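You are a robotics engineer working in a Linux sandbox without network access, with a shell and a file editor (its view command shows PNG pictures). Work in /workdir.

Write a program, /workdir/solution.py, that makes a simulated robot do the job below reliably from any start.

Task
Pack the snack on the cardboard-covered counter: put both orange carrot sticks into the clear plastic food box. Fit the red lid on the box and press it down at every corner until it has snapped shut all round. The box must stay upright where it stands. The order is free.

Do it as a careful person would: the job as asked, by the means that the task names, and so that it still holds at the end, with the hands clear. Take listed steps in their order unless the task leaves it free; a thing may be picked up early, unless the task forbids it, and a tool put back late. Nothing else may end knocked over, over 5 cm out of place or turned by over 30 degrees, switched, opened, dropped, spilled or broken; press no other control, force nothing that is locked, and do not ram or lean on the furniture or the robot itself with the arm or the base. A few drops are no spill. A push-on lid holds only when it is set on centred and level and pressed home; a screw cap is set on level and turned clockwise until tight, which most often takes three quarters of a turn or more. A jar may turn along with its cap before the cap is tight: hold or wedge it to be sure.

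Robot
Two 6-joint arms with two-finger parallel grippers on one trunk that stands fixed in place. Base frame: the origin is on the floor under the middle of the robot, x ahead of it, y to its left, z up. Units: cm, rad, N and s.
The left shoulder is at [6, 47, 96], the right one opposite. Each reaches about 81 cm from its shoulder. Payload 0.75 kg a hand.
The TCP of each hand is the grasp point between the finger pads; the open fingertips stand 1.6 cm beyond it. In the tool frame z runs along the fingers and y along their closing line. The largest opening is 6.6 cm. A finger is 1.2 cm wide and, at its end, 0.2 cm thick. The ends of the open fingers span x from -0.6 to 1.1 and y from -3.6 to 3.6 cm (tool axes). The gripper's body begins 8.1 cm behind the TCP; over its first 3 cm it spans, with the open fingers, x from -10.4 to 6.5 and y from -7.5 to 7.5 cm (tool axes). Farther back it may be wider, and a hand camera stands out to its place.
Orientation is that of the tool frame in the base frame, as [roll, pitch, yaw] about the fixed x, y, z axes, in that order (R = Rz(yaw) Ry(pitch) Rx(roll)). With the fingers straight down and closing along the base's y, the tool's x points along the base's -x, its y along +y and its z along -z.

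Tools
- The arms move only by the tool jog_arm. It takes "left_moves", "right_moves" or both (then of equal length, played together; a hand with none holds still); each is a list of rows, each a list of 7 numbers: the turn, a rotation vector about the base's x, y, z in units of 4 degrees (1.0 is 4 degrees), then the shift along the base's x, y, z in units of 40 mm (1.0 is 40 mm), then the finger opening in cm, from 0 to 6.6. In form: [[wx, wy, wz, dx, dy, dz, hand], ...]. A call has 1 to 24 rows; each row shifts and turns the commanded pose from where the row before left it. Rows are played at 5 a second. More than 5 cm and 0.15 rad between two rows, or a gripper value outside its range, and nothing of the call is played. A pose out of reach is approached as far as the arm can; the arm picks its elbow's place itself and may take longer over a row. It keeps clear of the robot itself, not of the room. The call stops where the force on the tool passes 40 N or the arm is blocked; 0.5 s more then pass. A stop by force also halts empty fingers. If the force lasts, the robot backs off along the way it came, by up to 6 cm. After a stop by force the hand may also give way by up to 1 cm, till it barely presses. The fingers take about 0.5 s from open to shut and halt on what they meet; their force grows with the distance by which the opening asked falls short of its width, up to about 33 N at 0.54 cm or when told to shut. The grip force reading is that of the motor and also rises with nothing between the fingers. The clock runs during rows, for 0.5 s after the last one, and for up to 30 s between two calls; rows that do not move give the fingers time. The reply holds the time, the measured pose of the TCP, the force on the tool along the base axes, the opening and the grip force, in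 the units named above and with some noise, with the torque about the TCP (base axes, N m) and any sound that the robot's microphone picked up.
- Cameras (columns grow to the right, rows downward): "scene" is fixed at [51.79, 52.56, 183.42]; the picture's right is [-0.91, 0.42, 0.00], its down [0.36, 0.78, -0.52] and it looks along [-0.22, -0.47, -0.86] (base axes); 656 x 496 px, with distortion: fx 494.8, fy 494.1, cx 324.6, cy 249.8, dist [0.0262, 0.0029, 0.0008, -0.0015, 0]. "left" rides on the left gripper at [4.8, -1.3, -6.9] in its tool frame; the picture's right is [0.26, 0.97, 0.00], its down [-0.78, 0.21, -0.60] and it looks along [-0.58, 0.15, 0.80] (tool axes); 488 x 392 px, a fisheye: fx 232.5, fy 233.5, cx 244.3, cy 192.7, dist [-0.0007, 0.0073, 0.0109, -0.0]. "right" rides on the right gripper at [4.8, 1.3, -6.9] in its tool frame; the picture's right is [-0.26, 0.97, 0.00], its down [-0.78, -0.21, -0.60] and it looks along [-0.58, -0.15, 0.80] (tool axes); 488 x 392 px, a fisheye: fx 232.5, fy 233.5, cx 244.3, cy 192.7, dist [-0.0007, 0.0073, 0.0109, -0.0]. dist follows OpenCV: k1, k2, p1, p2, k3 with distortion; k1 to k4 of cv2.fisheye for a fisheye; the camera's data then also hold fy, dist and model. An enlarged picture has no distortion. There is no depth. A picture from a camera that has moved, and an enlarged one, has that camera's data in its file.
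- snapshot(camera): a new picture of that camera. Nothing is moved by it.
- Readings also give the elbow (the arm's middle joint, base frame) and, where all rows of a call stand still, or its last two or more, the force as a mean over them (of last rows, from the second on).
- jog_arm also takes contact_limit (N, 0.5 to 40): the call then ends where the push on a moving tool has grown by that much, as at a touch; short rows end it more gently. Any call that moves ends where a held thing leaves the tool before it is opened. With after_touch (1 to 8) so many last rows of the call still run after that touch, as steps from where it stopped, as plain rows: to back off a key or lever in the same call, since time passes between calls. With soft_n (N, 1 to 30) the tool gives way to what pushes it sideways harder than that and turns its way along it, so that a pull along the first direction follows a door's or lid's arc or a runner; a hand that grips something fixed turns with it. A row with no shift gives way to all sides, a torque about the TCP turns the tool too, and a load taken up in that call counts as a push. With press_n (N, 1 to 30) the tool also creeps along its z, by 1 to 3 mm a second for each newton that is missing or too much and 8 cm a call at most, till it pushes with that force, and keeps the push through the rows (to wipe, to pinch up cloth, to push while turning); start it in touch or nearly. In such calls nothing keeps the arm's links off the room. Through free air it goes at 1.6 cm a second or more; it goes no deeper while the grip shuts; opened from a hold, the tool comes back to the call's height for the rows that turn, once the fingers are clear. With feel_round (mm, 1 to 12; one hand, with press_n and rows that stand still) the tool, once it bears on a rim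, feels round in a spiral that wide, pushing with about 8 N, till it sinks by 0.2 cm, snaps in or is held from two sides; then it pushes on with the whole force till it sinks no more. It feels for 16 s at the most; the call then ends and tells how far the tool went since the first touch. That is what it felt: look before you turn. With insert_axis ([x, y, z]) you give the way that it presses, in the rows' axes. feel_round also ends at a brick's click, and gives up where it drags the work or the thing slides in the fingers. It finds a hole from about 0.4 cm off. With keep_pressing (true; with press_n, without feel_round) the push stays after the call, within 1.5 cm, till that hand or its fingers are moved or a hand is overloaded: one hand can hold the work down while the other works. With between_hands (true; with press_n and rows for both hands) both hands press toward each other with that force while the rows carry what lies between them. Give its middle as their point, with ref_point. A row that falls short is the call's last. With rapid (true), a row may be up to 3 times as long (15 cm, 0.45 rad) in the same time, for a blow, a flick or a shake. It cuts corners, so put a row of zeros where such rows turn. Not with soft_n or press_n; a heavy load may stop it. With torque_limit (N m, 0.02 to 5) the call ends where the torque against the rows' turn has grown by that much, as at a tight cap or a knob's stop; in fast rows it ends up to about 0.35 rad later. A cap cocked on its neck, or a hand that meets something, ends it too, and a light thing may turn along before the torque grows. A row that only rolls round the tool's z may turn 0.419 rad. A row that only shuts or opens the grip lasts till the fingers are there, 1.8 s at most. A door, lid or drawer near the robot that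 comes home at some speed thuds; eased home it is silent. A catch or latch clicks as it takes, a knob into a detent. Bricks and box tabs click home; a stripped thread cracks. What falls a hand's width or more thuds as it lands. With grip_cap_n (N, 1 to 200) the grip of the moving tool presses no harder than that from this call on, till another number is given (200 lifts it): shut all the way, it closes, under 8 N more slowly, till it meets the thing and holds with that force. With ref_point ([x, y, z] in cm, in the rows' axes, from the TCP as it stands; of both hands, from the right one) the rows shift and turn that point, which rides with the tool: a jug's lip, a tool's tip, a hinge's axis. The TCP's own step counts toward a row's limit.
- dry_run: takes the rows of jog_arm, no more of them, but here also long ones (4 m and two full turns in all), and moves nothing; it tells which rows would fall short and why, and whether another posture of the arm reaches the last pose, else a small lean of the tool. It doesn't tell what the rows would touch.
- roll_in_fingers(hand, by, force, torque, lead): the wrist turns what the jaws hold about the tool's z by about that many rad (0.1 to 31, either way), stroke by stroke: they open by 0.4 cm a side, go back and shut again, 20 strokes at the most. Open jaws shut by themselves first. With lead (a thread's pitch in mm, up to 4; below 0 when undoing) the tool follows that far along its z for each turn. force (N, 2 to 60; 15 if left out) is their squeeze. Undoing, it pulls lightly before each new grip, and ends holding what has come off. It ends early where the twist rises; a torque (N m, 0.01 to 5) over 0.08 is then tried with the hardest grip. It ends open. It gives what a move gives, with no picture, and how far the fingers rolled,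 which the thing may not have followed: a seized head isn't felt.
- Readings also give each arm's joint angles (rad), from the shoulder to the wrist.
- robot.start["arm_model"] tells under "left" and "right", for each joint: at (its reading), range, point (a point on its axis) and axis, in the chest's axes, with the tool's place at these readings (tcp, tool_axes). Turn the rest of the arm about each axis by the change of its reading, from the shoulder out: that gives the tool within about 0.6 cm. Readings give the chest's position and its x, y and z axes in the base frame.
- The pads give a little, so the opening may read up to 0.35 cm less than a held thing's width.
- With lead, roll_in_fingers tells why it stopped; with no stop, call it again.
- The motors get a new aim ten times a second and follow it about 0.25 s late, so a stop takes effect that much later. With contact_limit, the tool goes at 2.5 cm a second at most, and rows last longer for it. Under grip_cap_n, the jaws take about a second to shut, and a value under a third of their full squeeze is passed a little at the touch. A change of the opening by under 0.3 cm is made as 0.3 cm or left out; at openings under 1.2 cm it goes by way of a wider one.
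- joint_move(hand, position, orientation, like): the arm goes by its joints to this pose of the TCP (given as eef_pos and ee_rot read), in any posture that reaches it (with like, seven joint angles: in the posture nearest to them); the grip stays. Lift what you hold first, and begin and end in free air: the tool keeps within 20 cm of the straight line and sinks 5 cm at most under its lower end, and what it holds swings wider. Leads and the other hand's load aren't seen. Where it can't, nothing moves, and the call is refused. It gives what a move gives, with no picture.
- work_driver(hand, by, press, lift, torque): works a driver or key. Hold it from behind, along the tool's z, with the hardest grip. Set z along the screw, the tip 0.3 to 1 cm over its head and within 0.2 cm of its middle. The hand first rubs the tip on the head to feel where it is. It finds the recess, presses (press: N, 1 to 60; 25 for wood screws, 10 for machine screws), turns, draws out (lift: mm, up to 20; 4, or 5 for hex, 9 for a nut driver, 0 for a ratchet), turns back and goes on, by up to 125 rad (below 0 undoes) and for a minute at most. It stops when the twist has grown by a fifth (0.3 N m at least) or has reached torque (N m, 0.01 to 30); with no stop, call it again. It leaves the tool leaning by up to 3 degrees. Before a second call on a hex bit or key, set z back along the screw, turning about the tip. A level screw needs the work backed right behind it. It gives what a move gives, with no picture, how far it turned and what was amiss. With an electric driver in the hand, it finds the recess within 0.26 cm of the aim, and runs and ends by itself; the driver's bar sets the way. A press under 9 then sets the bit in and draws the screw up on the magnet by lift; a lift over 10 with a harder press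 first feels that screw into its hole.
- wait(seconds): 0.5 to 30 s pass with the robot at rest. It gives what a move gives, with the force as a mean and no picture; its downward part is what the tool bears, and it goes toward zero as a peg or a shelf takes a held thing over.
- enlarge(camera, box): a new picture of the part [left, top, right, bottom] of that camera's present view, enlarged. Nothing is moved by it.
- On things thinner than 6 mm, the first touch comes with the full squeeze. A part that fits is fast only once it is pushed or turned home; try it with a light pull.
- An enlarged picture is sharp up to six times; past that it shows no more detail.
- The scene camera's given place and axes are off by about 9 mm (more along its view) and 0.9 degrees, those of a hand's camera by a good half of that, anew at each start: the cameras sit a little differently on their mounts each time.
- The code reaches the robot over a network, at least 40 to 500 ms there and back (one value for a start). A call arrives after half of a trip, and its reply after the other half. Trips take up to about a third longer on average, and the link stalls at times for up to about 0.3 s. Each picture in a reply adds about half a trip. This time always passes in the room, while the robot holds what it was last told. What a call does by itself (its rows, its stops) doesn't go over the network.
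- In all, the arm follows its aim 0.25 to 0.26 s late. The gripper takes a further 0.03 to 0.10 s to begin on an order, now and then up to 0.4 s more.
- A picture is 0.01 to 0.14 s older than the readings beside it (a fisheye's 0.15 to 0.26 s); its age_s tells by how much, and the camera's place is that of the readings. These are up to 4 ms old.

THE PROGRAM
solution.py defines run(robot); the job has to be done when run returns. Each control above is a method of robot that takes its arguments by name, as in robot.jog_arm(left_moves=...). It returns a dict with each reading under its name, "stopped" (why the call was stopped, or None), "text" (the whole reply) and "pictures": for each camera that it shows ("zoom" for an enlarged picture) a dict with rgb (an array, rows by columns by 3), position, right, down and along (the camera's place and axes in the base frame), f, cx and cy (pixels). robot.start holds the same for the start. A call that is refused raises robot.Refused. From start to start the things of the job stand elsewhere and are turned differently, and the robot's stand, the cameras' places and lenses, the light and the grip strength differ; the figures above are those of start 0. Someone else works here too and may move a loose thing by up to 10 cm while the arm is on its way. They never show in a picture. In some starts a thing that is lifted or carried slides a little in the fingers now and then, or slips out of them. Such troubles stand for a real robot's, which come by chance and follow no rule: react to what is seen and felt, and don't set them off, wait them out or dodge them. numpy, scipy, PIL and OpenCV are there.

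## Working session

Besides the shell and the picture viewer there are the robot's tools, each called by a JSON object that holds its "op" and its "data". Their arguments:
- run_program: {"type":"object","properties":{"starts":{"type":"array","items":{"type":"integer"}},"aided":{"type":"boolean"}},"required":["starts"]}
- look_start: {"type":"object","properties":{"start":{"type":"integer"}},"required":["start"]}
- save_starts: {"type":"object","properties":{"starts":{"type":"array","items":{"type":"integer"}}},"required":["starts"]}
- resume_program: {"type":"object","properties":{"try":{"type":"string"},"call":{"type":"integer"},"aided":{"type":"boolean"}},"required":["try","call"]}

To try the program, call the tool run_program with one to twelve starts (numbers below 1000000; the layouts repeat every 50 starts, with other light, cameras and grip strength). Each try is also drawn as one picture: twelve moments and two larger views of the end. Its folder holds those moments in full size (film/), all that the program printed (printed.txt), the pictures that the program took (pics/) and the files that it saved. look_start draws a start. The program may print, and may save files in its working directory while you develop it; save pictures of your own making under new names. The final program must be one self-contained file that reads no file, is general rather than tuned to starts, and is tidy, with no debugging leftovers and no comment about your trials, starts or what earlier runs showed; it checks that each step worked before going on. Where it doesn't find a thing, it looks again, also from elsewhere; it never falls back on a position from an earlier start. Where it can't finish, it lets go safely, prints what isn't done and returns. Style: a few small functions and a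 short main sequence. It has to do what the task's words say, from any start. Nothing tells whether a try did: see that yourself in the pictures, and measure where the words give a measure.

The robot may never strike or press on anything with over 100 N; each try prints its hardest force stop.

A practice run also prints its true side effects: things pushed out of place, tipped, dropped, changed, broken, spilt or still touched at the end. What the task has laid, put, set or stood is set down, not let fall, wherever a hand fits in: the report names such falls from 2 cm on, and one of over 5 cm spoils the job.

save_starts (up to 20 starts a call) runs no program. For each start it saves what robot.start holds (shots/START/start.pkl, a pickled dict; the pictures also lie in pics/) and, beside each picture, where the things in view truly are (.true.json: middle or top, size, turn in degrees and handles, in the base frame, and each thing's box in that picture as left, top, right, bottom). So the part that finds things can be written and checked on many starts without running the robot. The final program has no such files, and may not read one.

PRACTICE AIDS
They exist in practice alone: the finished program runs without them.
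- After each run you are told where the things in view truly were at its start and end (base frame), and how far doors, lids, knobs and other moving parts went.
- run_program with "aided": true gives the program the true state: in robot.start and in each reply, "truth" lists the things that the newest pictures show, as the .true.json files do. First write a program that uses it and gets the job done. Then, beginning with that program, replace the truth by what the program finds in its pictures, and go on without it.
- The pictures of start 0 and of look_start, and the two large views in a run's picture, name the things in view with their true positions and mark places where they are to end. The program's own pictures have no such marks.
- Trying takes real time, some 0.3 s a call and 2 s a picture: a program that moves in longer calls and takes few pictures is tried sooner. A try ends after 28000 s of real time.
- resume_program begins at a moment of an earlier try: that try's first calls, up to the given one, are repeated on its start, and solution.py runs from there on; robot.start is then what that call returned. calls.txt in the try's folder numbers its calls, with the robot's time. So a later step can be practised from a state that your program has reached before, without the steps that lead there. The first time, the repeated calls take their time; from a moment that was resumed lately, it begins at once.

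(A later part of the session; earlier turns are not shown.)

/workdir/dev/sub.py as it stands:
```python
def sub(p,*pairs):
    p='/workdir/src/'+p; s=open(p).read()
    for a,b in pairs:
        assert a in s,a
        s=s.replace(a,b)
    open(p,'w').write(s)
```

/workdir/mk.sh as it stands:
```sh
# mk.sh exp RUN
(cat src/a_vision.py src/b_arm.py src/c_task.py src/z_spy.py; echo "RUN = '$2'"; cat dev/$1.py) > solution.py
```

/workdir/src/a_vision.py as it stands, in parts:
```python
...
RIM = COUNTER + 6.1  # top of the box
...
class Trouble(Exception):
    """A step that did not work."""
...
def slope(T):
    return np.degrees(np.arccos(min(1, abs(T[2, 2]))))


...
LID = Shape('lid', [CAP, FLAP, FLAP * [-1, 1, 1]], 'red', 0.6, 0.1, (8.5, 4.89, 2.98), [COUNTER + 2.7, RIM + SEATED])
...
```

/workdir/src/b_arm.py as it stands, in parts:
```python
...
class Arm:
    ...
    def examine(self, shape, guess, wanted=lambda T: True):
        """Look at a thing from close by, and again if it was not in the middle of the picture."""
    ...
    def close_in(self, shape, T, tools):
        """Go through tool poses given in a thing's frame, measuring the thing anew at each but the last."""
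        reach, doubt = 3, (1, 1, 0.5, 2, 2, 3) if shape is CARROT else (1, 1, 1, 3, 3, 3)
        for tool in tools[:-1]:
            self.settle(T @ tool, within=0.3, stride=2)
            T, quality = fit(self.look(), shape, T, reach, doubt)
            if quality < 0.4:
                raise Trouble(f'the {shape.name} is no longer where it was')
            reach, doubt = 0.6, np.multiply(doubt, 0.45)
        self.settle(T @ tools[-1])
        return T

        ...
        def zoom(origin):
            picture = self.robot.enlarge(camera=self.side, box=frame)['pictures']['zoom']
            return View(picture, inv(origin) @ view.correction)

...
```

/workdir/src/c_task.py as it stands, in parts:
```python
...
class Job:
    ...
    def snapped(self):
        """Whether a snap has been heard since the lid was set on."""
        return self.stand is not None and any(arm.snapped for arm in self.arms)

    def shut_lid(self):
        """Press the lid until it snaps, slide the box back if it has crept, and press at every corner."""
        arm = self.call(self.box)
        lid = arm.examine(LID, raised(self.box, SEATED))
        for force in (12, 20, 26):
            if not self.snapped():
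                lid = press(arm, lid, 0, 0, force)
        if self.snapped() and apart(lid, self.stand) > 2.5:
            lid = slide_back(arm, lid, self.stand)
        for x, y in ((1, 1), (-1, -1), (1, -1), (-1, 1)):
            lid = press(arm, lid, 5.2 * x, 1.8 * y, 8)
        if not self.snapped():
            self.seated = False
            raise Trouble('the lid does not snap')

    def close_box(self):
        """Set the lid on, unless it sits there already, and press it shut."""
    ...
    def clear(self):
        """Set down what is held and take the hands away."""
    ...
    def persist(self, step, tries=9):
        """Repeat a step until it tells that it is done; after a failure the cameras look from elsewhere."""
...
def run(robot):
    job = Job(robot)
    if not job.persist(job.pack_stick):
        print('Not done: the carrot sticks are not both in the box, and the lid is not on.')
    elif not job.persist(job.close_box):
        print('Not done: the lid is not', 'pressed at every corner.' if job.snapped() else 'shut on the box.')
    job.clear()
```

View /workdir/runs/055_start328/film.png

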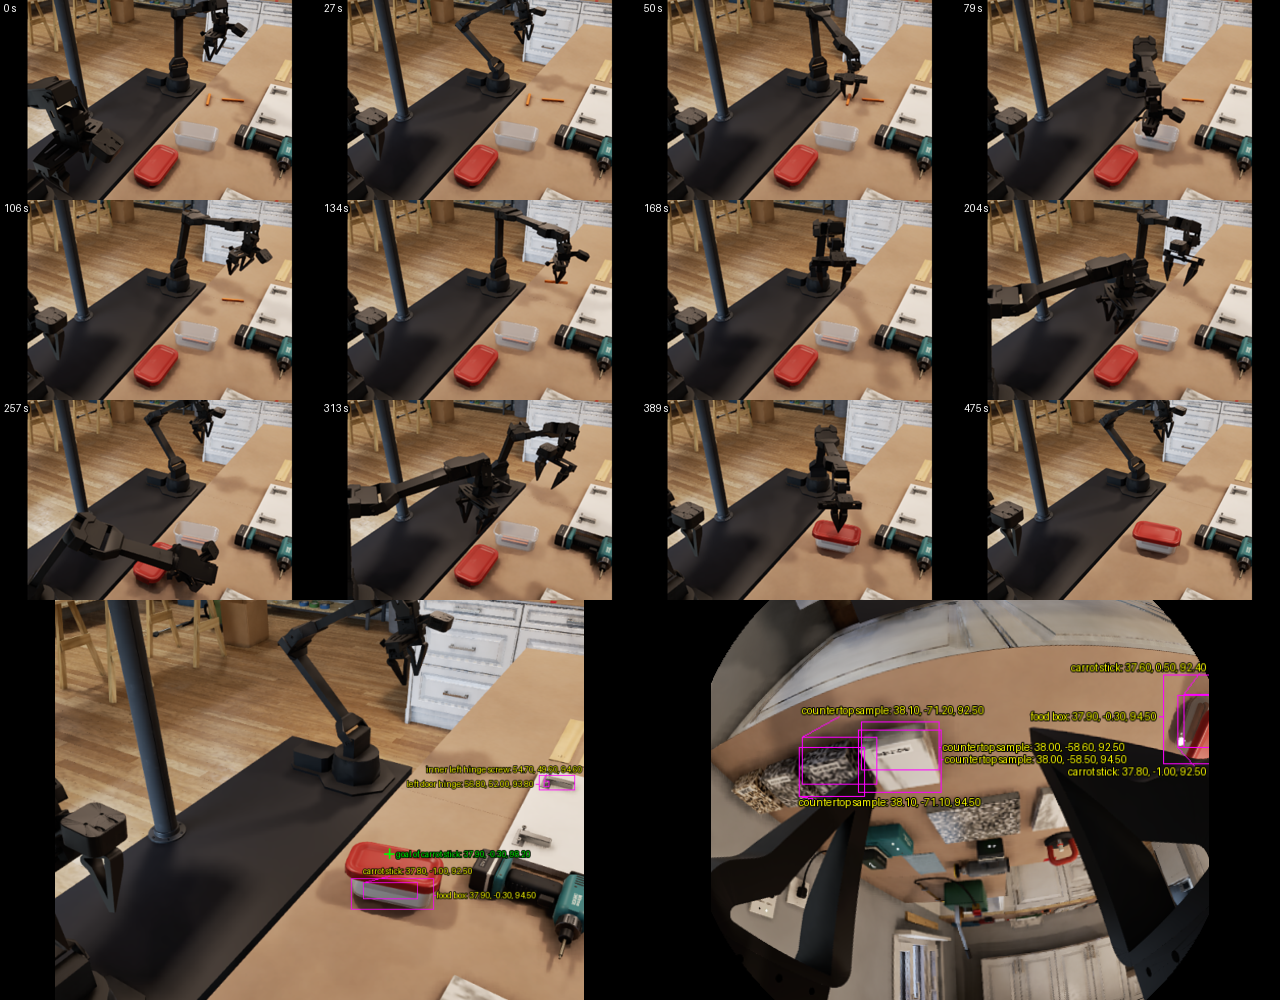

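```bash
cd /workdir && cat > dev/ends.py <<'E'
import sys,glob
from PIL import Image, ImageDraw
runs=sorted(glob.glob(f'/workdir/runs/{sys.argv[1]}_start*'))
W,H=400,300
M=Image.new('RGB',(W*4,H*((len(runs)+3)//4)))
for i,r in enumerate(runs):
    im=Image.open(sorted(glob.glob(r+'/film/*.png'))[-1]).convert('RGB'); w,h=im.size
    im=im.crop((int(w*.38),int(h*.4),w,h)).resize((W,H),Image.LANCZOS); ImageDraw.Draw(im).text((4,4),r.split('/')[-1],fill=(255,255,0))
    M.paste(im,(W*(i%4),H*(i//4)))
M.save('/workdir/v/ends.png')
E
python3 dev/ends.py 055; ls runs/055_start328/pics | grep "zoom.png"; python3 - <<'E'
from PIL import Image
import glob
f=sorted(glob.glob('/workdir/runs/055_start328/pics/*zoom.png'))[:4]
ims=[Image.open(x).convert('RGB') for x in f]; print([i.size for i in ims])
M=Image.new('RGB',(1200,900))
for i,im in enumerate(ims):
    im.thumbnail((600,450)); M.paste(im,(600*(i%2),450*(i//2)))
M.save('/workdir/v/a.png')
E
```

```text
124_zoom.png
147_zoom.png
179_zoom.png
197_zoom.png
202_zoom.png
208_zoom.png
211_zoom.png
214_zoom.png
217_zoom.png
219_zoom.png
222_zoom.png
[(488, 488), (488, 488), (488, 488), (488, 488)]
```

View /workdir/v/ends.png

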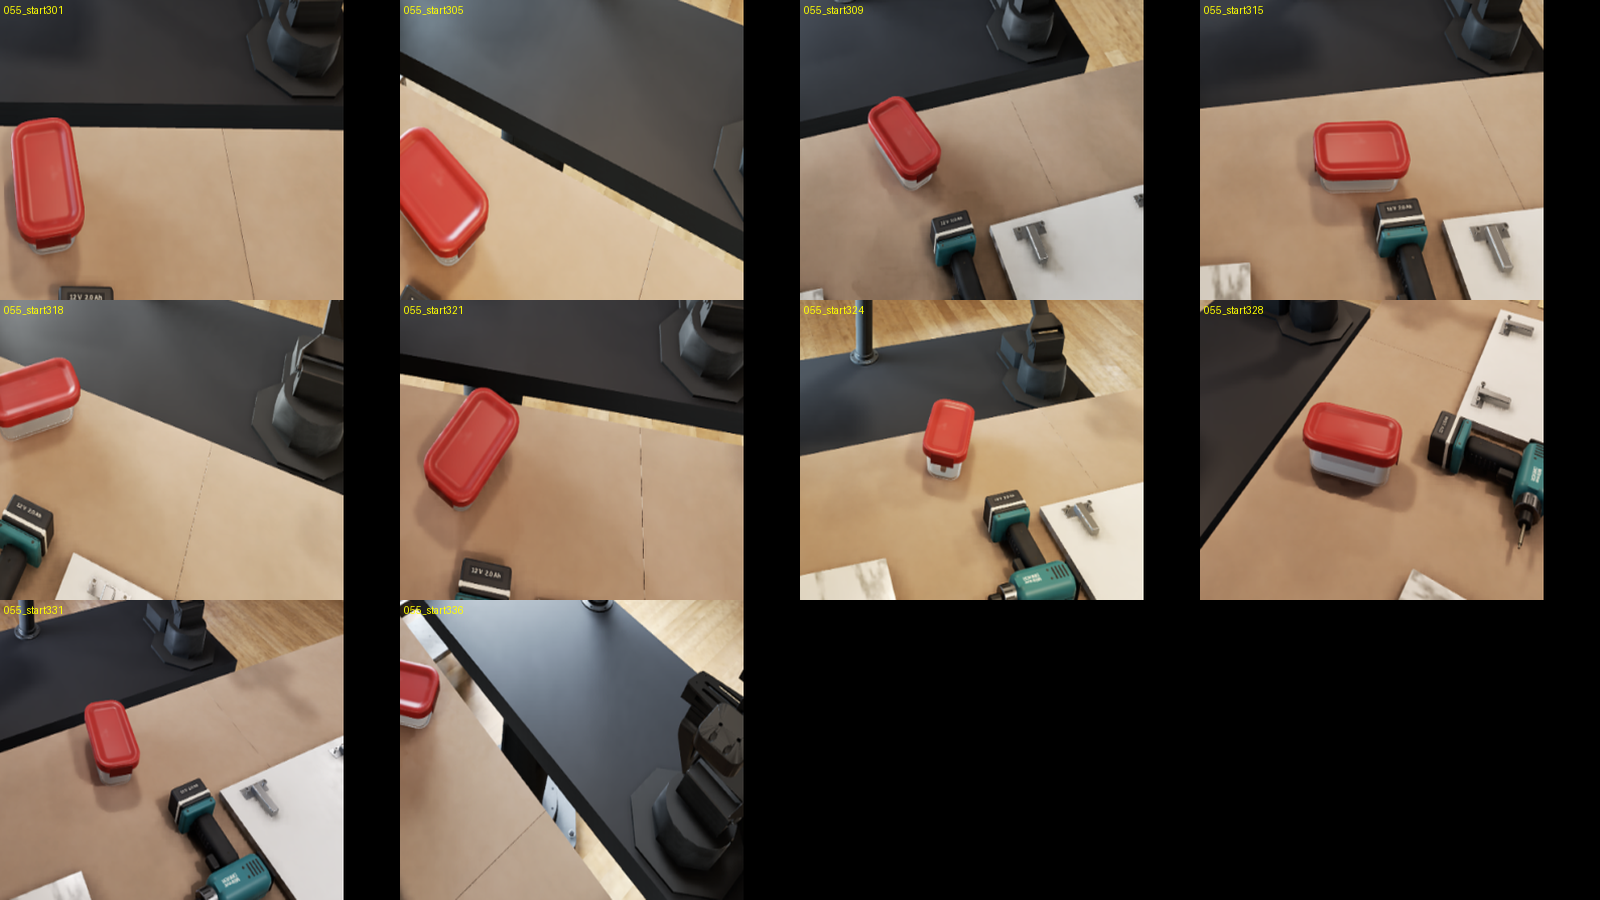

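View /workdir/v/a.png

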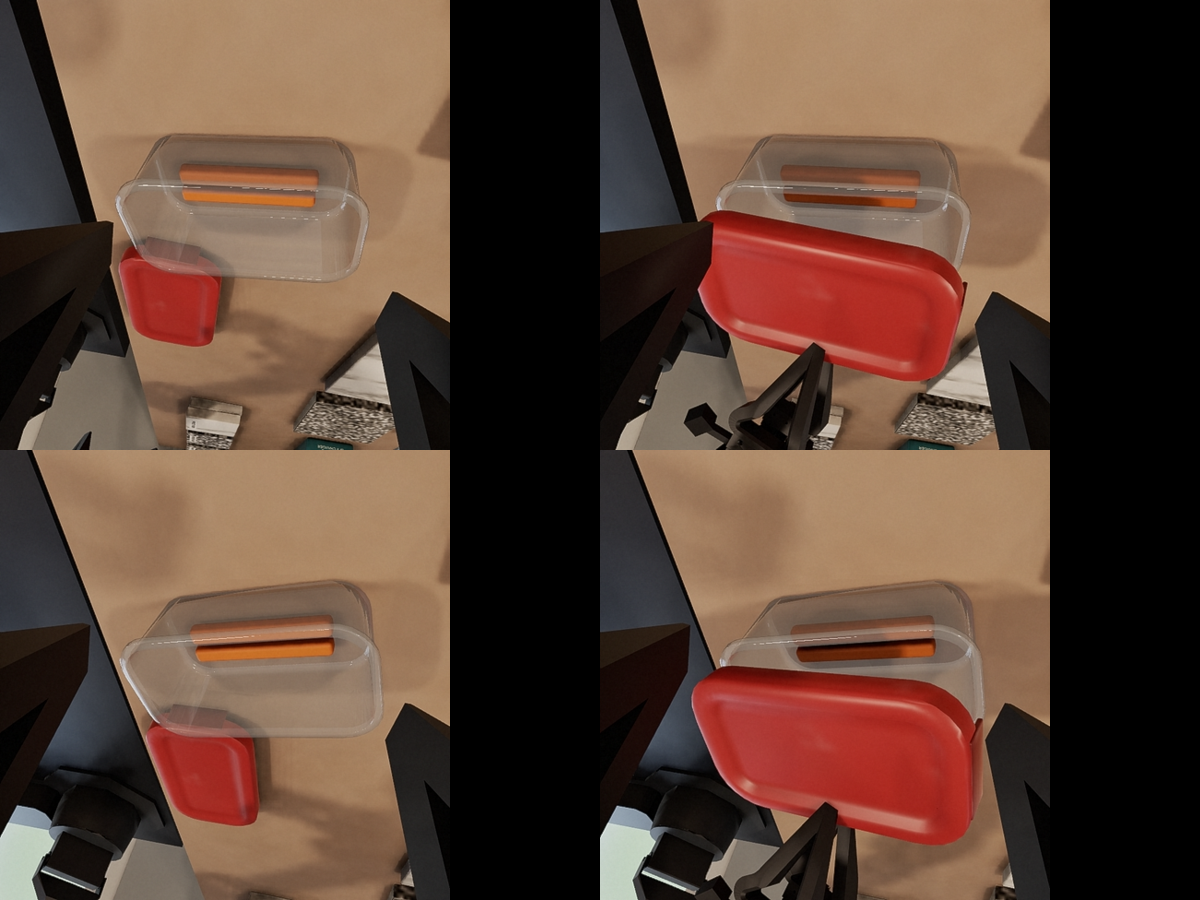

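```bash
cd /workdir/dev && sed -i 's/is no longer where it was/is not seen where it was/' ../src/b_arm.py ../src/c_task.py && python3 - <<'E'
from sub import sub
sub('c_task.py',
("""            self.seated = False
            raise Trouble('the lid does not snap')
""","""            self.seated = False
            raise Trouble('the lid does not snap')
        arm.examine(LID, lid, lambda T: T[2, 3] > RIM - 2 and slope(T) < 15)  # the box still stands upright
"""),
("""    if not job.persist(job.pack_stick):
        print('Not done: the carrot sticks are not both in the box, and the lid is not on.')
    elif not job.persist(job.close_box):
        print('Not done: the lid is not', 'pressed at every corner.' if job.snapped() else 'shut on the box.')
    job.clear()
""","""    packed = job.persist(job.pack_stick)
    shut = packed and job.persist(job.close_box)
    job.clear()
    if shut:
        print('Done: both carrot sticks are in the box, and the lid has snapped shut.')
    elif not packed:
        print('Not done: the carrot sticks are not both in the box, and the lid is not on.')
    elif not job.snapped():
        print('Not done: the lid is not shut on the box.')
    else:
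        print('Not done: the lid has snapped, but it is not yet pressed and checked at every corner.')
"""))
E
cd .. && cat src/a_vision.py src/b_arm.py src/c_task.py > solution.py && python3 dev/fake.py 0 && sed -n '/^class Job/,$p' solution.py
```

```text
Done: both carrot sticks are in the box, and the lid has snapped shut.
2 3.150390863418579
class Job:
    """The steps of the job, and what is known so far."""

    def __init__(self, robot):
        self.robot, self.arms = robot, [Arm(robot, 'left'), Arm(robot, 'right')]
        self.failures = Trouble, robot.Refused, ValueError, cv2.error  # the last two: a fit with nothing in view
        self.box = self.witness = None  # the box, and the arm that last measured it
        self.stand = None  # where the box stood before the lid touched it
        self.lid_spot = None  # where the lid last lay on the counter
        self.stick = None  # the carrot stick whose turn it is
        self.packed, self.seated = 0, False

    def call(self, T, *goals):
        """The arm that best reaches T, and the goals too if it can; the other one makes way."""
        arm, other = sorted(self.arms, key=lambda arm: max([arm.distance(T) + 4, *map(arm.distance, goals)]))
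        other.park()
        return arm

    def overviews(self):
        """Pictures of the work area: from the fixed camera, then from both hands."""
        for arm in self.arms:
            arm.park()
        yield View(self.robot.snapshot(camera='scene')['pictures']['scene'])
        for y in (12, -12, 35, -35):
            arm = self.call(shift(y=y))
            arm.face(arm.leaning(np.array([42, y, COUNTER]), 0), 36, OPEN)
            yield arm.look()

    def guesses(self, shape):
        """Where a thing may be: where it was last measured, then where the overviews show it."""
        known = self.box if shape is BOX else self.stick if shape is CARROT else None
        if known is not None:
            yield known
        for view in self.overviews():
            yield from [level(T) for T, merit in sightings(view, shape, (42, 4), (22, 46)) if merit > 0.1][:4]

    def find(self, shape, wanted=lambda T: True):
        """Look for a thing and measure it from close by; the arm that did, and the thing's pose."""
        for guess in filter(wanted, self.guesses(shape)):
            try:
                goal = self.box if shape is CARROT or self.lid_spot is None else self.lid_spot
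                arm = self.call(guess, guess if shape is BOX else goal)
                if shape is not BOX and arm is not self.witness and not self.on_box(shape, guess):
                    self.box, self.witness = arm.examine(BOX, self.box), arm
                return arm, arm.examine(shape, guess, wanted)
            except Trouble as trouble:
                print(f'Looking further, as {trouble}.')
        raise Trouble(f'no {shape.name} is found')

    def on_box(self, shape, T):
        return outside(apply(inv(self.box), T[:3, 3]), *BOX.size) < shape.size[1] - 0.9

    def pack_stick(self):
        """Put one carrot stick into the box; True once both are seen in it."""
        self.witness, self.box = self.find(BOX)
        seen = sticks_in(self.witness.look(), self.box)
        self.packed = max(self.packed, int(seen > 0.3))
        if seen > (0.7 if self.packed >= 2 else 1.7):  # one may lie on the other
            return True
        try:
            arm, self.stick = self.find(CARROT, lambda T: not self.on_box(CARROT, T))
        except Trouble:
            if seen > 1.15 or self.packed >= 2:  # none is left outside, and the box's wall may hide them
                return True
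            raise
        if arm.distance(self.box) > 66.5:
            self.stick = pass_stick(arm, self.stick, self.box)
        else:
            lay_stick(arm, self.stick, self.box, FLOOR + (1.1 if self.packed else 0.2))
            self.stick, self.packed = None, self.packed + 1
        return False

    def seat_lid(self):
        """Set the lid on the box; a lid that lies on it askew is first taken off again."""
        arm, lid = self.find(LID)
        if lid[2, 2] < 0:
            turn_lid_over(arm, lid, lid if self.lid_spot is None else self.lid_spot, self.box)
            raise Trouble('the lid lay on its back')
        if self.on_box(LID, lid) and self.lid_spot is not None:
            lid, spot, hold = plan_lid(arm, lid, self.lid_spot, self.box)
            take_lid(arm, lid, hold)
            arm.source = spot @ hold
            raise Trouble('the lid did not sit right')
        self.lid_spot = level(lid)
        lid, box, hold = plan_lid(arm, lid, self.box, self.box)
        zoom = self.arms[arm is self.arms[0]].watch(box)
        take_lid(arm, lid, hold)
        hook_lid(arm, zoom, box, inv(hold))
        self.stand = box if self.stand is None else self.stand
        for listener in self.arms:
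            listener.snapped = False
        arm.release(4.3)
        level_lid(arm, zoom, box)
        self.seated = True

    def snapped(self):
        """Whether a snap has been heard since the lid was set on."""
        return self.stand is not None and any(arm.snapped for arm in self.arms)

    def shut_lid(self):
        """Press the lid until it snaps, slide the box back if it has crept, and press at every corner."""
        arm = self.call(self.box)
        lid = arm.examine(LID, raised(self.box, SEATED))
        for force in (12, 20, 26):
            if not self.snapped():
                lid = press(arm, lid, 0, 0, force)
        if self.snapped() and apart(lid, self.stand) > 2.5:
            lid = slide_back(arm, lid, self.stand)
        for x, y in ((1, 1), (-1, -1), (1, -1), (-1, 1)):
            lid = press(arm, lid, 5.2 * x, 1.8 * y, 8)
        if not self.snapped():
            self.seated = False
            raise Trouble('the lid does not snap')
        arm.examine(LID, lid, lambda T: T[2, 3] > RIM - 2 and slope(T) < 15)  # the box still stands upright

    def close_box(self):
        """Set the lid on, unless it sits there already, and press it shut."""
        if not (self.seated or self.snapped()):
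            self.seat_lid()
        self.shut_lid()
        return True

    def clear(self):
        """Set down what is held and take the hands away."""
        self.witness = None
        for arm in self.arms * 2:
            try:
                if arm.source is not None and arm.opening > 0.1:
                    arm.set_down(arm.source)
                    arm.release(3.6)
                elif arm.lifted(arm.pose)[2, 3] > arm.pose[2, 3] + 1:
                    arm.go(arm.pose @ shift(z=-4), stride=1.5)
                arm.hull, arm.source = HAND, None
                arm.park()
            except self.failures as trouble:
                print(f'The {arm.side} hand is not yet clear: {trouble}.')

    def persist(self, step, tries=9):
        """Repeat a step until it tells that it is done; after a failure the cameras look from elsewhere."""
        failed = 0
        for _ in range(tries):
            for arm in self.arms:
                arm.aside = (0, -0.22, 0.15)[failed % 3]
            try:
                if step():
                    return True
            except self.failures as trouble:
                print(f'A step has failed: {trouble}.')
                failed += 1
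                self.clear()
        return False


def run(robot):
    job = Job(robot)
    packed = job.persist(job.pack_stick)
    shut = packed and job.persist(job.close_box)
    job.clear()
    if shut:
        print('Done: both carrot sticks are in the box, and the lid has snapped shut.')
    elif not packed:
        print('Not done: the carrot sticks are not both in the box, and the lid is not on.')
    elif not job.snapped():
        print('Not done: the lid is not shut on the box.')
    else:
        print('Not done: the lid has snapped, but it is not yet pressed and checked at every corner.')
```

{"op": "run_program", "data": {"starts": [40,41,42,43,44,45,46,47,48,49], "aided": false}}

```text
start 40: the program ran to its end; ended at 369 s after 215 calls; force stops 0; side effects: none; picture: runs/056_start40/film.png
truly, at the start (base frame, cm): carrot stick middle [47.9, 28.0, 92.0], turned 90.0 degrees; food box middle [45.9, 3.6, 94.5], turned 117.0 degrees; carrot stick middle [35.3, 20.2, 92.0], turned 114.0 degrees; countertop sample middle [43.0, -58.5, 94.5], turned -90.0 degrees; countertop sample middle [43.0, -58.6, 92.5], turned -92.0 degrees; countertop sample middle [43.1, -71.1, 94.5], turned -90.0 degrees; countertop sample middle [43.1, -71.2, 92.5], turned -87.0 degrees; lid middle [36.0, -17.0, 93.3], turned -90.0 degrees; battery pack middle [56.9, 11.0, 94.1], turned -90.0 degrees; outer right hinge screw middle [59.7, 23.6, 94.6], slid to 0.0 (shut 0.0, open 1.2); inner right hinge screw middle [59.7, 28.4, 94.6], slid to 0.0 (shut 0.0, open 1.2); quartz offcut middle [67.0, -49.0, 92.5], turned -87.0 degrees; countertop sample middle [43.1, -83.3, 94.5], turned -92.0 degrees; right door hinge middle [61.8, 26.0, 93.8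], slid to -0.0 (shut 0.0, open 0.8); countertop sample middle [43.0, -83.2, 92.5], turned -90.0 degrees
truly, at the end (base frame, cm): carrot stick middle [45.5, 3.1, 93.5], turned 116.0 degrees; food box middle [45.5, 2.8, 94.5], turned 117.0 degrees; carrot stick middle [45.5, 3.3, 92.4], turned 117.0 degrees; countertop sample middle [43.0, -58.5, 94.5], turned -90.0 degrees; countertop sample middle [43.0, -58.6, 92.5], turned -92.0 degrees; countertop sample middle [43.1, -71.1, 94.5], turned -90.0 degrees; countertop sample middle [43.1, -71.2, 92.5], turned -87.0 degrees
truly, parts that move: outer right hinge screw slides from 0 (shut) to 12 (open) mm: 0 at the start, 0 to 0 on the way, 0 at the end; inner right hinge screw slides from 0 (shut) to 12 (open) mm: 0 at the start, 0 to 0 on the way, 0 at the end; right door hinge slides from 0 (shut) to 8 (open) mm: -0 at the start, -0 to -0 on the way, -0 at the end; cordless driver trigger slides from 0 (shut) to 8 (open) mm: -0 at the start, -0 to -0 on the way, -0 at the end; driver bit turns from 0 (shut) to 360 (open) degrees: -0 at the start, -0 to -0 on the way, -0 at the end; driver direction switch turns from 0 (shut) to 50 (open) degrees: 0 at the start, 0 to 0 on the way, 0 at the end; inner left hinge screw slides from 0 (shut) to 12 (open) mm: 0 at the start, 0 to 0 on the way, 0 at the end; left door hinge slides from 0 (shut) to 8 (open) mm: -0 at the start, -0 to -0 on the way, -0 at the end
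Done: both carrot sticks are in the box, and the lid has snapped shut.

start 41: the program ran to its end; ended at 463 s after 257 calls; force stops 0; side effects: none; picture: runs/056_start41/film.png
truly, at the start (base frame, cm): carrot stick middle [34.4, 18.4, 92.0], turned 108.0 degrees; food box middle [37.7, -2.8, 94.5], turned -66.0 degrees; carrot stick middle [42.9, 31.0, 92.0], turned 45.0 degrees; lid middle [36.0, -22.0, 93.3], turned -90.0 degrees; battery pack middle [56.9, 6.0, 94.1], turned -90.0 degrees; outer right hinge screw middle [59.7, 18.6, 94.6], slid to 0.0 (shut 0.0, open 1.2); inner right hinge screw middle [59.7, 23.4, 94.6], slid to 0.0 (shut 0.0, open 1.2); right door hinge middle [61.8, 21.0, 93.8], slid to -0.0 (shut 0.0, open 0.8)
truly, at the end (base frame, cm): carrot stick middle [36.5, -3.2, 93.5], turned 116.0 degrees; food box middle [36.6, -3.1, 94.5], turned -65.0 degrees; carrot stick middle [36.6, -3.4, 92.4], turned -68.0 degrees; countertop sample middle [43.0, -63.5, 94.5], turned -90.0 degrees; countertop sample middle [43.0, -63.6, 92.5], turned -92.0 degrees; countertop sample middle [43.1, -76.1, 94.5], turned -90.0 degrees; countertop sample middle [43.1, -76.2, 92.5], turned -87.0 degrees
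truly, parts that move: outer right hinge screw slides from 0 (shut) to 12 (open) mm: 0 at the start, 0 to 0 on the way, 0 at the end; inner right hinge screw slides from 0 (shut) to 12 (open) mm: 0 at the start, 0 to 0 on the way, 0 at the end; right door hinge slides from 0 (shut) to 8 (open) mm: -0 at the start, -0 to -0 on the way, -0 at the end; cordless driver trigger slides from 0 (shut) to 8 (open) mm: -0 at the start, -0 to -0 on the way, -0 at the end; driver bit turns from 0 (shut) to 360 (open) degrees: -0 at the start, -0 to -0 on the way, -0 at the end; left door hinge slides from 0 (shut) to 8 (open) mm: -0 at the start, -0 to -0 on the way, -0 at the end; inner left hinge screw slides from 0 (shut) to 12 (open) mm: 0 at the start, 0 to 0 on the way, 0 at the end; outer left hinge screw slides from 0 (shut) to 12 (open) mm: 0 at the start, 0 to 0 on the way, 0 at the end
A step has failed: the lid is not held properly.
The right hand is not yet clear: the right arm was stopped: stopped in row 3 (right hand): the held thing left the tool; the commanded pose is now the measured one.
Done: both carrot sticks are in the box, and the lid has snapped shut.

start 42: the program ran to its end; ended at 393 s after 222 calls; force stops 0; side effects: none; picture: runs/056_start42/film.png
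truly, at the start (base frame, cm): carrot stick middle [47.0, 17.9, 92.0], turned -24.0 degrees; food box middle [40.2, 3.7, 94.5], turned -15.0 degrees; carrot stick middle [37.5, 34.9, 92.0], turned -42.0 degrees; countertop sample middle [43.0, -58.5, 94.5], turned -90.0 degrees; countertop sample middle [43.0, -58.6, 92.5], turned -92.0 degrees; countertop sample middle [43.1, -71.1, 94.5], turned -90.0 degrees; battery pack middle [56.9, 11.0, 94.1], turned -90.0 degrees; countertop sample middle [43.1, -71.2, 92.5], turned -87.0 degrees; outer right hinge screw middle [59.7, 23.6, 94.6], slid to 0.0 (shut 0.0, open 1.2); lid middle [36.0, -17.0, 93.3], turned -90.0 degrees; inner right hinge screw middle [59.7, 28.4, 94.6], slid to 0.0 (shut 0.0, open 1.2); right door hinge middle [61.8, 26.0, 93.8], slid to -0.0 (shut 0.0, open 0.8); quartz offcut middle [67.0, -49.0, 92.5], turned -87.0 degrees; countertop sample middle [43.1, -83.3, 94.5], turned -92.0 degrees; cordless driver trigger middle [68.1, 8.2, 94.1], slid to -0.0 (shut 0.0, open 0.8)
truly, at the end (base frame, cm): carrot stick middle [40.6, 1.5, 92.4], turned -16.0 degrees; food box middle [40.6, 3.1, 94.5], turned -14.0 degrees; carrot stick middle [41.1, 3.3, 92.4], turned -15.0 degrees; countertop sample middle [43.0, -58.5, 94.5], turned -90.0 degrees; countertop sample middle [43.0, -58.6, 92.5], turned -92.0 degrees; countertop sample middle [43.1, -71.1, 94.5], turned -90.0 degrees; countertop sample middle [43.1, -71.2, 92.5], turned -87.0 degrees
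truly, parts that move: outer right hinge screw slides from 0 (shut) to 12 (open) mm: 0 at the start, 0 to 0 on the way, 0 at the end; inner right hinge screw slides from 0 (shut) to 12 (open) mm: 0 at the start, 0 to 0 on the way, 0 at the end; right door hinge slides from 0 (shut) to 8 (open) mm: -0 at the start, -0 to -0 on the way, -0 at the end; cordless driver trigger slides from 0 (shut) to 8 (open) mm: -0 at the start, -0 to -0 on the way, -0 at the end; driver bit turns from 0 (shut) to 360 (open) degrees: -0 at the start, -0 to -0 on the way, -0 at the end; inner left hinge screw slides from 0 (shut) to 12 (open) mm: 0 at the start, 0 to 0 on the way, 0 at the end; left door hinge slides from 0 (shut) to 8 (open) mm: -0 at the start, -0 to -0 on the way, -0 at the end; distance meter clear button slides from 0 (shut) to 3 (open) mm: -0 at the start, -0 to -0 on the way, -0 at the end
Done: both carrot sticks are in the box, and the lid has snapped shut.

start 43: the program ran to its end; ended at 516 s after 312 calls; force stops 0; side effects: none; picture: runs/056_start43/film.png
truly, at the start (base frame, cm): carrot stick middle [50.3, 26.3, 92.0], turned 4.0 degrees; food box middle [39.9, -6.1, 94.5], turned 11.0 degrees; carrot stick middle [45.2, 6.7, 92.0], turned -15.0 degrees; lid middle [36.0, -22.0, 93.3], turned -90.0 degrees; battery pack middle [56.9, 6.0, 94.1], turned -90.0 degrees; marked template strip middle [60.0, 78.0, 91.6], turned -90.0 degrees
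truly, at the end (base frame, cm): carrot stick middle [41.7, -8.8, 92.4], turned 5.0 degrees; food box middle [41.0, -7.7, 94.5], turned 5.0 degrees; carrot stick middle [41.3, -10.5, 92.5], turned 5.0 degrees; countertop sample middle [43.0, -63.5, 94.5], turned -90.0 degrees; countertop sample middle [43.0, -63.6, 92.5], turned -92.0 degrees; countertop sample middle [43.1, -76.1, 94.5], turned -90.0 degrees; countertop sample middle [43.1, -76.2, 92.5], turned -87.0 degrees
truly, parts that move: cordless driver trigger slides from 0 (shut) to 8 (open) mm: -0 at the start, -0 to -0 on the way, -0 at the end; driver bit turns from 0 (shut) to 360 (open) degrees: -0 at the start, -0 to -0 on the way, -0 at the end; outer right hinge screw slides from 0 (shut) to 12 (open) mm: 0 at the start, 0 to 0 on the way, 0 at the end; inner right hinge screw slides from 0 (shut) to 12 (open) mm: 0 at the start, 0 to 0 on the way, 0 at the end; right door hinge slides from 0 (shut) to 8 (open) mm: -0 at the start, -0 to -0 on the way, -0 at the end; driver direction switch turns from 0 (shut) to 50 (open) degrees: 0 at the start, 0 to 0 on the way, 0 at the end; left door hinge slides from 0 (shut) to 8 (open) mm: -0 at the start, -0 to -0 on the way, -0 at the end; inner left hinge screw slides from 0 (shut) to 12 (open) mm: 0 at the start, 0 to 0 on the way, 0 at the end
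A step has failed: the lid has caught on the box.
A step has failed: the left camera does not find the box.
Done: both carrot sticks are in the box, and the lid has snapped shut.

start 44: the program ran to its end; ended at 413 s after 216 calls; force stops 0; side effects: none; picture: runs/056_start44/film.png
truly, at the start (base frame, cm): carrot stick middle [44.2, 30.0, 92.0], turned -172.0 degrees; food box middle [33.7, -2.3, 94.5], turned -104.0 degrees; carrot stick middle [31.9, 16.6, 92.0], turned 146.0 degrees; lid middle [31.0, -22.0, 93.3], turned -90.0 degrees; battery pack middle [51.9, 6.0, 94.1], turned -90.0 degrees; outer right hinge screw middle [54.7, 18.6, 94.6], slid to 0.0 (shut 0.0, open 1.2); inner right hinge screw middle [54.7, 23.4, 94.6], slid to 0.0 (shut 0.0, open 1.2); right door hinge middle [56.8, 21.0, 93.8], slid to -0.0 (shut 0.0, open 0.8); cordless driver trigger middle [63.1, 3.2, 94.1], slid to -0.0 (shut 0.0, open 0.8)
truly, at the end (base frame, cm): carrot stick middle [33.4, -0.8, 92.4], turned 76.0 degrees; food box middle [33.3, -0.9, 94.5], turned -104.0 degrees; carrot stick middle [33.1, -1.2, 93.5], turned 75.0 degrees; countertop sample middle [38.0, -63.5, 94.5], turned -90.0 degrees; countertop sample middle [38.0, -63.6, 92.5], turned -92.0 degrees; countertop sample middle [38.1, -76.1, 94.5], turned -90.0 degrees; countertop sample middle [38.1, -76.2, 92.5], turned -87.0 degrees
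truly, parts that move: outer right hinge screw slides from 0 (shut) to 12 (open) mm: 0 at the start, 0 to 0 on the way, 0 at the end; inner right hinge screw slides from 0 (shut) to 12 (open) mm: 0 at the start, 0 to 0 on the way, 0 at the end; right door hinge slides from 0 (shut) to 8 (open) mm: -0 at the start, -0 to -0 on the way, -0 at the end; cordless driver trigger slides from 0 (shut) to 8 (open) mm: -0 at the start, -0 to -0 on the way, -0 at the end; left door hinge slides from 0 (shut) to 8 (open) mm: -0 at the start, -0 to -0 on the way, -0 at the end; driver bit turns from 0 (shut) to 360 (open) degrees: -0 at the start, -0 to -0 on the way, -0 at the end; driver direction switch turns from 0 (shut) to 50 (open) degrees: 0 at the start, 0 to 0 on the way, 0 at the end; inner left hinge screw slides from 0 (shut) to 12 (open) mm: 0 at the start, 0 to 0 on the way, 0 at the end
Done: both carrot sticks are in the box, and the lid has snapped shut.

start 45: the program ran to its end; ended at 370 s after 216 calls; force stops 0; side effects: none; picture: runs/056_start45/film.png
truly, at the start (base frame, cm): carrot stick middle [37.9, 24.7, 92.0], turned -95.0 degrees; food box middle [38.0, 2.3, 94.5], turned -23.0 degrees; carrot stick middle [29.1, 26.5, 92.0], turned -15.0 degrees; countertop sample middle [38.0, -58.5, 94.5], turned -90.0 degrees; countertop sample middle [38.0, -58.6, 92.5], turned -92.0 degrees; battery pack middle [51.9, 11.0, 94.1], turned -90.0 degrees; outer right hinge screw middle [54.7, 23.6, 94.6], slid to 0.0 (shut 0.0, open 1.2); countertop sample middle [38.1, -71.1, 94.5], turned -90.0 degrees; inner right hinge screw middle [54.7, 28.4, 94.6], slid to 0.0 (shut 0.0, open 1.2); countertop sample middle [38.1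, -71.2, 92.5], turned -87.0 degrees; right door hinge middle [56.8, 26.0, 93.8], slid to -0.0 (shut 0.0, open 0.8); lid middle [31.0, -17.0, 93.3], turned -90.0 degrees; quartz offcut middle [62.0, -49.0, 92.5], turned -87.0 degrees; cordless driver trigger middle [63.1, 8.2, 94.1], slid to -0.0 (shut 0.0, open 0.8); cordless driver middle [62.2, 9.3, 94.1], turned -90.0 degrees; countertop sample middle [38.1, -83.3, 94.5], turned -92.0 degrees
truly, at the end (base frame, cm): carrot stick middle [38.5, 1.3, 92.4], turned -28.0 degrees; food box middle [38.6, 1.2, 94.5], turned -26.0 degrees; carrot stick middle [39.2, 1.2, 93.5], turned -27.0 degrees; countertop sample middle [38.0, -58.5, 94.5], turned -90.0 degrees; countertop sample middle [38.0, -58.6, 92.5], turned -92.0 degrees; countertop sample middle [38.1, -71.1, 94.5], turned -90.0 degrees; countertop sample middle [38.1, -71.2, 92.5], turned -87.0 degrees
truly, parts that move: outer right hinge screw slides from 0 (shut) to 12 (open) mm: 0 at the start, 0 to 0 on the way, 0 at the end; inner right hinge screw slides from 0 (shut) to 12 (open) mm: 0 at the start, 0 to 0 on the way, 0 at the end; right door hinge slides from 0 (shut) to 8 (open) mm: -0 at the start, -0 to -0 on the way, -0 at the end; cordless driver trigger slides from 0 (shut) to 8 (open) mm: -0 at the start, -0 to -0 on the way, -0 at the end; driver bit turns from 0 (shut) to 360 (open) degrees: -0 at the start, -0 to -0 on the way, -0 at the end; driver direction switch turns from 0 (shut) to 50 (open) degrees: 0 at the start, 0 to 0 on the way, 0 at the end; inner left hinge screw slides from 0 (shut) to 12 (open) mm: 0 at the start, 0 to 0 on the way, 0 at the end; left door hinge slides from 0 (shut) to 8 (open) mm: -0 at the start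, -0 to -0 on the way, -0 at the end
Done: both carrot sticks are in the box, and the lid has snapped shut.

start 46: the program ran to its end; ended at 707 s after 334 calls; force stops 0; side effects: none; picture: runs/056_start46/film.png
truly, at the start (base frame, cm): carrot stick middle [43.2, 32.0, 92.0], turned -175.0 degrees; food box middle [46.7, -0.6, 94.5], turned 179.0 degrees; carrot stick middle [38.2, 17.6, 92.0], turned 128.0 degrees; lid middle [41.0, -17.0, 93.3], turned -90.0 degrees; battery pack middle [61.9, 11.0, 94.1], turned -90.0 degrees
truly, at the end (base frame, cm): carrot stick middle [48.0, -3.2, 92.4], turned 0.0 degrees; food box middle [46.6, -1.5, 94.5], turned 177.0 degrees; carrot stick middle [46.9, -1.5, 92.5], turned -174.0 degrees; countertop sample middle [48.0, -58.5, 94.5], turned -90.0 degrees; countertop sample middle [48.0, -58.6, 92.5], turned -92.0 degrees; countertop sample middle [48.1, -71.1, 94.5], turned -90.0 degrees; countertop sample middle [48.1, -71.2, 92.5], turned -87.0 degrees
truly, parts that move: cordless driver trigger slides from 0 (shut) to 8 (open) mm: -0 at the start, -0 to -0 on the way, -0 at the end; driver bit turns from 0 (shut) to 360 (open) degrees: -0 at the start, -0 to -0 on the way, -0 at the end; outer right hinge screw slides from 0 (shut) to 12 (open) mm: 0 at the start, 0 to 0 on the way, 0 at the end; right door hinge slides from 0 (shut) to 8 (open) mm: -0 at the start, -0 to -0 on the way, -0 at the end; inner right hinge screw slides from 0 (shut) to 12 (open) mm: 0 at the start, 0 to 0 on the way, 0 at the end; left door hinge slides from 0 (shut) to 8 (open) mm: -0 at the start, -0 to -0 on the way, -0 at the end; outer left hinge screw slides from 0 (shut) to 12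 (open) mm: 0 at the start, 0 to 0 on the way, 0 at the end; inner left hinge screw slides from 0 (shut) to 12 (open) mm: 0 at the start, 0 to 0 on the way, 0 at the end
A step has failed: the lid has caught on the box.
A step has failed: the right arm was stopped: stopped in row 4 (right hand): the held thing left the tool; the commanded pose is now the measured one.
The left hand is not yet clear: the left arm was stopped: stopped in row 1 (right hand): the held thing left the tool; the commanded pose is now the measured one.
Done: both carrot sticks are in the box, and the lid has snapped shut.

start 47: the program ran to its end; ended at 364 s after 220 calls; force stops 0; side effects: none; picture: runs/056_start47/film.png
truly, at the start (base frame, cm): carrot stick middle [53.1, 25.4, 92.0], turned 84.0 degrees; food box middle [48.0, 5.2, 94.5], turned 176.0 degrees; carrot stick middle [44.4, 28.5, 92.0], turned 41.0 degrees; lid middle [41.0, -22.0, 93.3], turned -90.0 degrees; battery pack middle [61.9, 6.0, 94.1], turned -90.0 degrees; right door hinge middle [66.8, 21.0, 93.8], slid to -0.0 (shut 0.0, open 0.8)
truly, at the end (base frame, cm): carrot stick middle [49.1, 4.3, 93.5], turned 179.0 degrees; food box middle [49.2, 3.7, 94.5], turned 175.0 degrees; carrot stick middle [49.0, 4.2, 92.4], turned -5.0 degrees; countertop sample middle [48.0, -63.5, 94.5], turned -90.0 degrees; countertop sample middle [47.9, -63.6, 92.5], turned -93.0 degrees
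truly, parts that move: right door hinge slides from 0 (shut) to 8 (open) mm: -0 at the start, -0 to -0 on the way, -0 at the end; cordless driver trigger slides from 0 (shut) to 8 (open) mm: -0 at the start, -0 to -0 on the way, -0 at the end; driver bit turns from 0 (shut) to 360 (open) degrees: -0 at the start, -0 to -0 on the way, -0 at the end; inner right hinge screw slides from 0 (shut) to 12 (open) mm: 0 at the start, 0 to 0 on the way, 0 at the end; inner left hinge screw slides from 0 (shut) to 12 (open) mm: 0 at the start, 0 to 0 on the way, 0 at the end; outer right hinge screw slides from 0 (shut) to 12 (open) mm: 0 at the start, 0 to 0 on the way, 0 at the end; left door hinge slides from 0 (shut) to 8 (open) mm: -0 at the start, -0 to -0 on the way, -0 at the end; outer left hinge screw slides from 0 (shut) to 12 (open) mm: 0 at the start, 0 to 0 on the way, 0 at the end
Done: both carrot sticks are in the box, and the lid has snapped shut.

start 48: the program ran to its end; ended at 355 s after 212 calls; force stops 0; side effects: none; picture: runs/056_start48/film.png
truly, at the start (base frame, cm): carrot stick middle [41.5, 27.8, 92.0], turned 145.0 degrees; food box middle [34.9, -0.6, 94.5], turned -71.0 degrees; carrot stick middle [29.8, 23.4, 92.0], turned -95.0 degrees; lid middle [31.0, -27.0, 93.3], turned -90.0 degrees; countertop sample middle [38.0, -68.5, 94.5], turned -90.0 degrees; countertop sample middle [38.0, -68.6, 92.5], turned -92.0 degrees; battery pack middle [51.9, 1.0, 94.1], turned -90.0 degrees; outer right hinge screw middle [54.7, 13.6, 94.6], slid to 0.0 (shut 0.0, open 1.2); inner right hinge screw middle [54.7, 18.4, 94.6], slid to 0.0 (shut 0.0, open 1.2); right door hinge middle [56.8, 16.0, 93.8], slid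 to -0.0 (shut 0.0, open 0.8); countertop sample middle [38.1, -81.1, 94.5], turned -90.0 degrees; quartz offcut middle [62.0, -35.0, 92.5], turned -93.0 degrees; quartz offcut middle [62.0, -59.0, 92.5], turned -87.0 degrees; countertop sample middle [38.1, -81.2, 92.5], turned -87.0 degrees; cordless driver trigger middle [63.1, -1.8, 94.1], slid to -0.0 (shut 0.0, open 0.8); cordless driver middle [62.2, -0.7, 94.1], turned -90.0 degrees
truly, at the end (base frame, cm): carrot stick middle [34.3, 0.0, 92.5], turned 106.0 degrees; food box middle [33.9, -0.2, 94.5], turned -72.0 degrees; carrot stick middle [33.0, 0.0, 92.4], turned -74.0 degrees; countertop sample middle [38.0, -68.5, 94.5], turned -90.0 degrees; countertop sample middle [38.0, -68.6, 92.5], turned -92.0 degrees; countertop sample middle [38.1, -81.1, 94.5], turned -90.0 degrees
truly, parts that move: outer right hinge screw slides from 0 (shut) to 12 (open) mm: 0 at the start, 0 to 0 on the way, 0 at the end; inner right hinge screw slides from 0 (shut) to 12 (open) mm: 0 at the start, 0 to 0 on the way, 0 at the end; right door hinge slides from 0 (shut) to 8 (open) mm: -0 at the start, -0 to -0 on the way, -0 at the end; cordless driver trigger slides from 0 (shut) to 8 (open) mm: -0 at the start, -0 to -0 on the way, -0 at the end; left door hinge slides from 0 (shut) to 8 (open) mm: -0 at the start, -0 to -0 on the way, -0 at the end; driver bit turns from 0 (shut) to 360 (open) degrees: -0 at the start, -0 to -0 on the way, -0 at the end; driver direction switch turns from 0 (shut) to 50 (open) degrees: 0 at the start, 0 to 0 on the way, 0 at the end; inner left hinge screw slides from 0 (shut) to 12 (open) mm: 0 at the start, 0 to 0 on the way, 0 at the end
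Done: both carrot sticks are in the box, and the lid has snapped shut.

start 49: the program ran to its end; ended at 714 s after 387 calls; force stops 0; side effects: none; picture: runs/056_start49/film.png
truly, at the start (base frame, cm): carrot stick middle [45.1, 39.2, 92.0], turned 138.0 degrees; food box middle [40.7, 3.5, 94.5], turned 108.0 degrees; carrot stick middle [32.1, 17.9, 92.0], turned -135.0 degrees; countertop sample middle [43.0, -58.5, 94.5], turned -90.0 degrees; countertop sample middle [43.0, -58.6, 92.5], turned -92.0 degrees; countertop sample middle [43.1, -71.1, 94.5], turned -90.0 degrees; countertop sample middle [43.1, -71.2, 92.5], turned -87.0 degrees; lid middle [36.0, -17.0, 93.3], turned -90.0 degrees; battery pack middle [56.9, 11.0, 94.1], turned -90.0 degrees; outer right hinge screw middle [59.7, 23.6, 94.6], slid to 0.0 (shut 0.0, open 1.2); inner right hinge screw middle [59.7, 28.4, 94.6], slid to 0.0 (shut 0.0, open 1.2); right door hinge middle [61.8, 26.0, 93.8], slid to -0.0 (shut 0.0, open 0.8); quartz offcut middle [67.0, -49.0, 92.5], turned -87.0 degrees; countertop sample middle [43.1, -83.3, 94.5], turned -92.0 degrees
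truly, at the end (base frame, cm): carrot stick middle [39.8, 4.1, 92.5], turned 107.0 degrees; food box middle [39.4, 4.0, 94.5], turned 109.0 degrees; carrot stick middle [38.5, 3.8, 92.4], turned -72.0 degrees; countertop sample middle [43.0, -58.5, 94.5], turned -90.0 degrees; countertop sample middle [43.0, -58.6, 92.5], turned -92.0 degrees; countertop sample middle [43.1, -71.1, 94.5], turned -90.0 degrees; countertop sample middle [43.1, -71.2, 92.5], turned -87.0 degrees
truly, parts that move: outer right hinge screw slides from 0 (shut) to 12 (open) mm: 0 at the start, 0 to 0 on the way, 0 at the end; inner right hinge screw slides from 0 (shut) to 12 (open) mm: 0 at the start, 0 to 0 on the way, 0 at the end; right door hinge slides from 0 (shut) to 8 (open) mm: -0 at the start, -0 to -0 on the way, -0 at the end; inner left hinge screw slides from 0 (shut) to 12 (open) mm: 0 at the start, 0 to 0 on the way, 0 at the end; cordless driver trigger slides from 0 (shut) to 8 (open) mm: -0 at the start, -0 to -0 on the way, -0 at the end; driver bit turns from 0 (shut) to 360 (open) degrees: -0 at the start, -0 to -0 on the way, -0 at the end; outer left hinge screw slides from 0 (shut) to 12 (open) mm: 0 at the start, 0 to 0 on the way, 0 at the end; left door hinge slides from 0 (shut) to 8 (open) mm: -0 at the start, -0 to -0 on the way, -0 at the end
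A step has failed: the right arm was stopped: stopped in row 6 (right hand): the held thing left the tool; the commanded pose is now the measured one.
A step has failed: the lid is not held properly.
The right hand is not yet clear: the right arm was stopped: stopped in row 1 (right hand): the held thing left the tool; the commanded pose is now the measured one.
A step has failed: the lid did not sit right.
A step has failed: the right arm was stopped: stopped in row 1 (right hand): the held thing left the tool; the commanded pose is now the measured one.
A step has failed: the lid lay on its back.
Done: both carrot sticks are in the box, and the lid has snapped shut.
```

```bash
cd /workdir && cp solution.py final_v2.py && sed -i 's/im.crop((int(w\*.38),int(h\*.4),w,h))/im.crop((int(w*.2),int(h*.3),int(w*.88),h))/' dev/ends.py && python3 dev/ends.py 056
```

```text
(no output)
```

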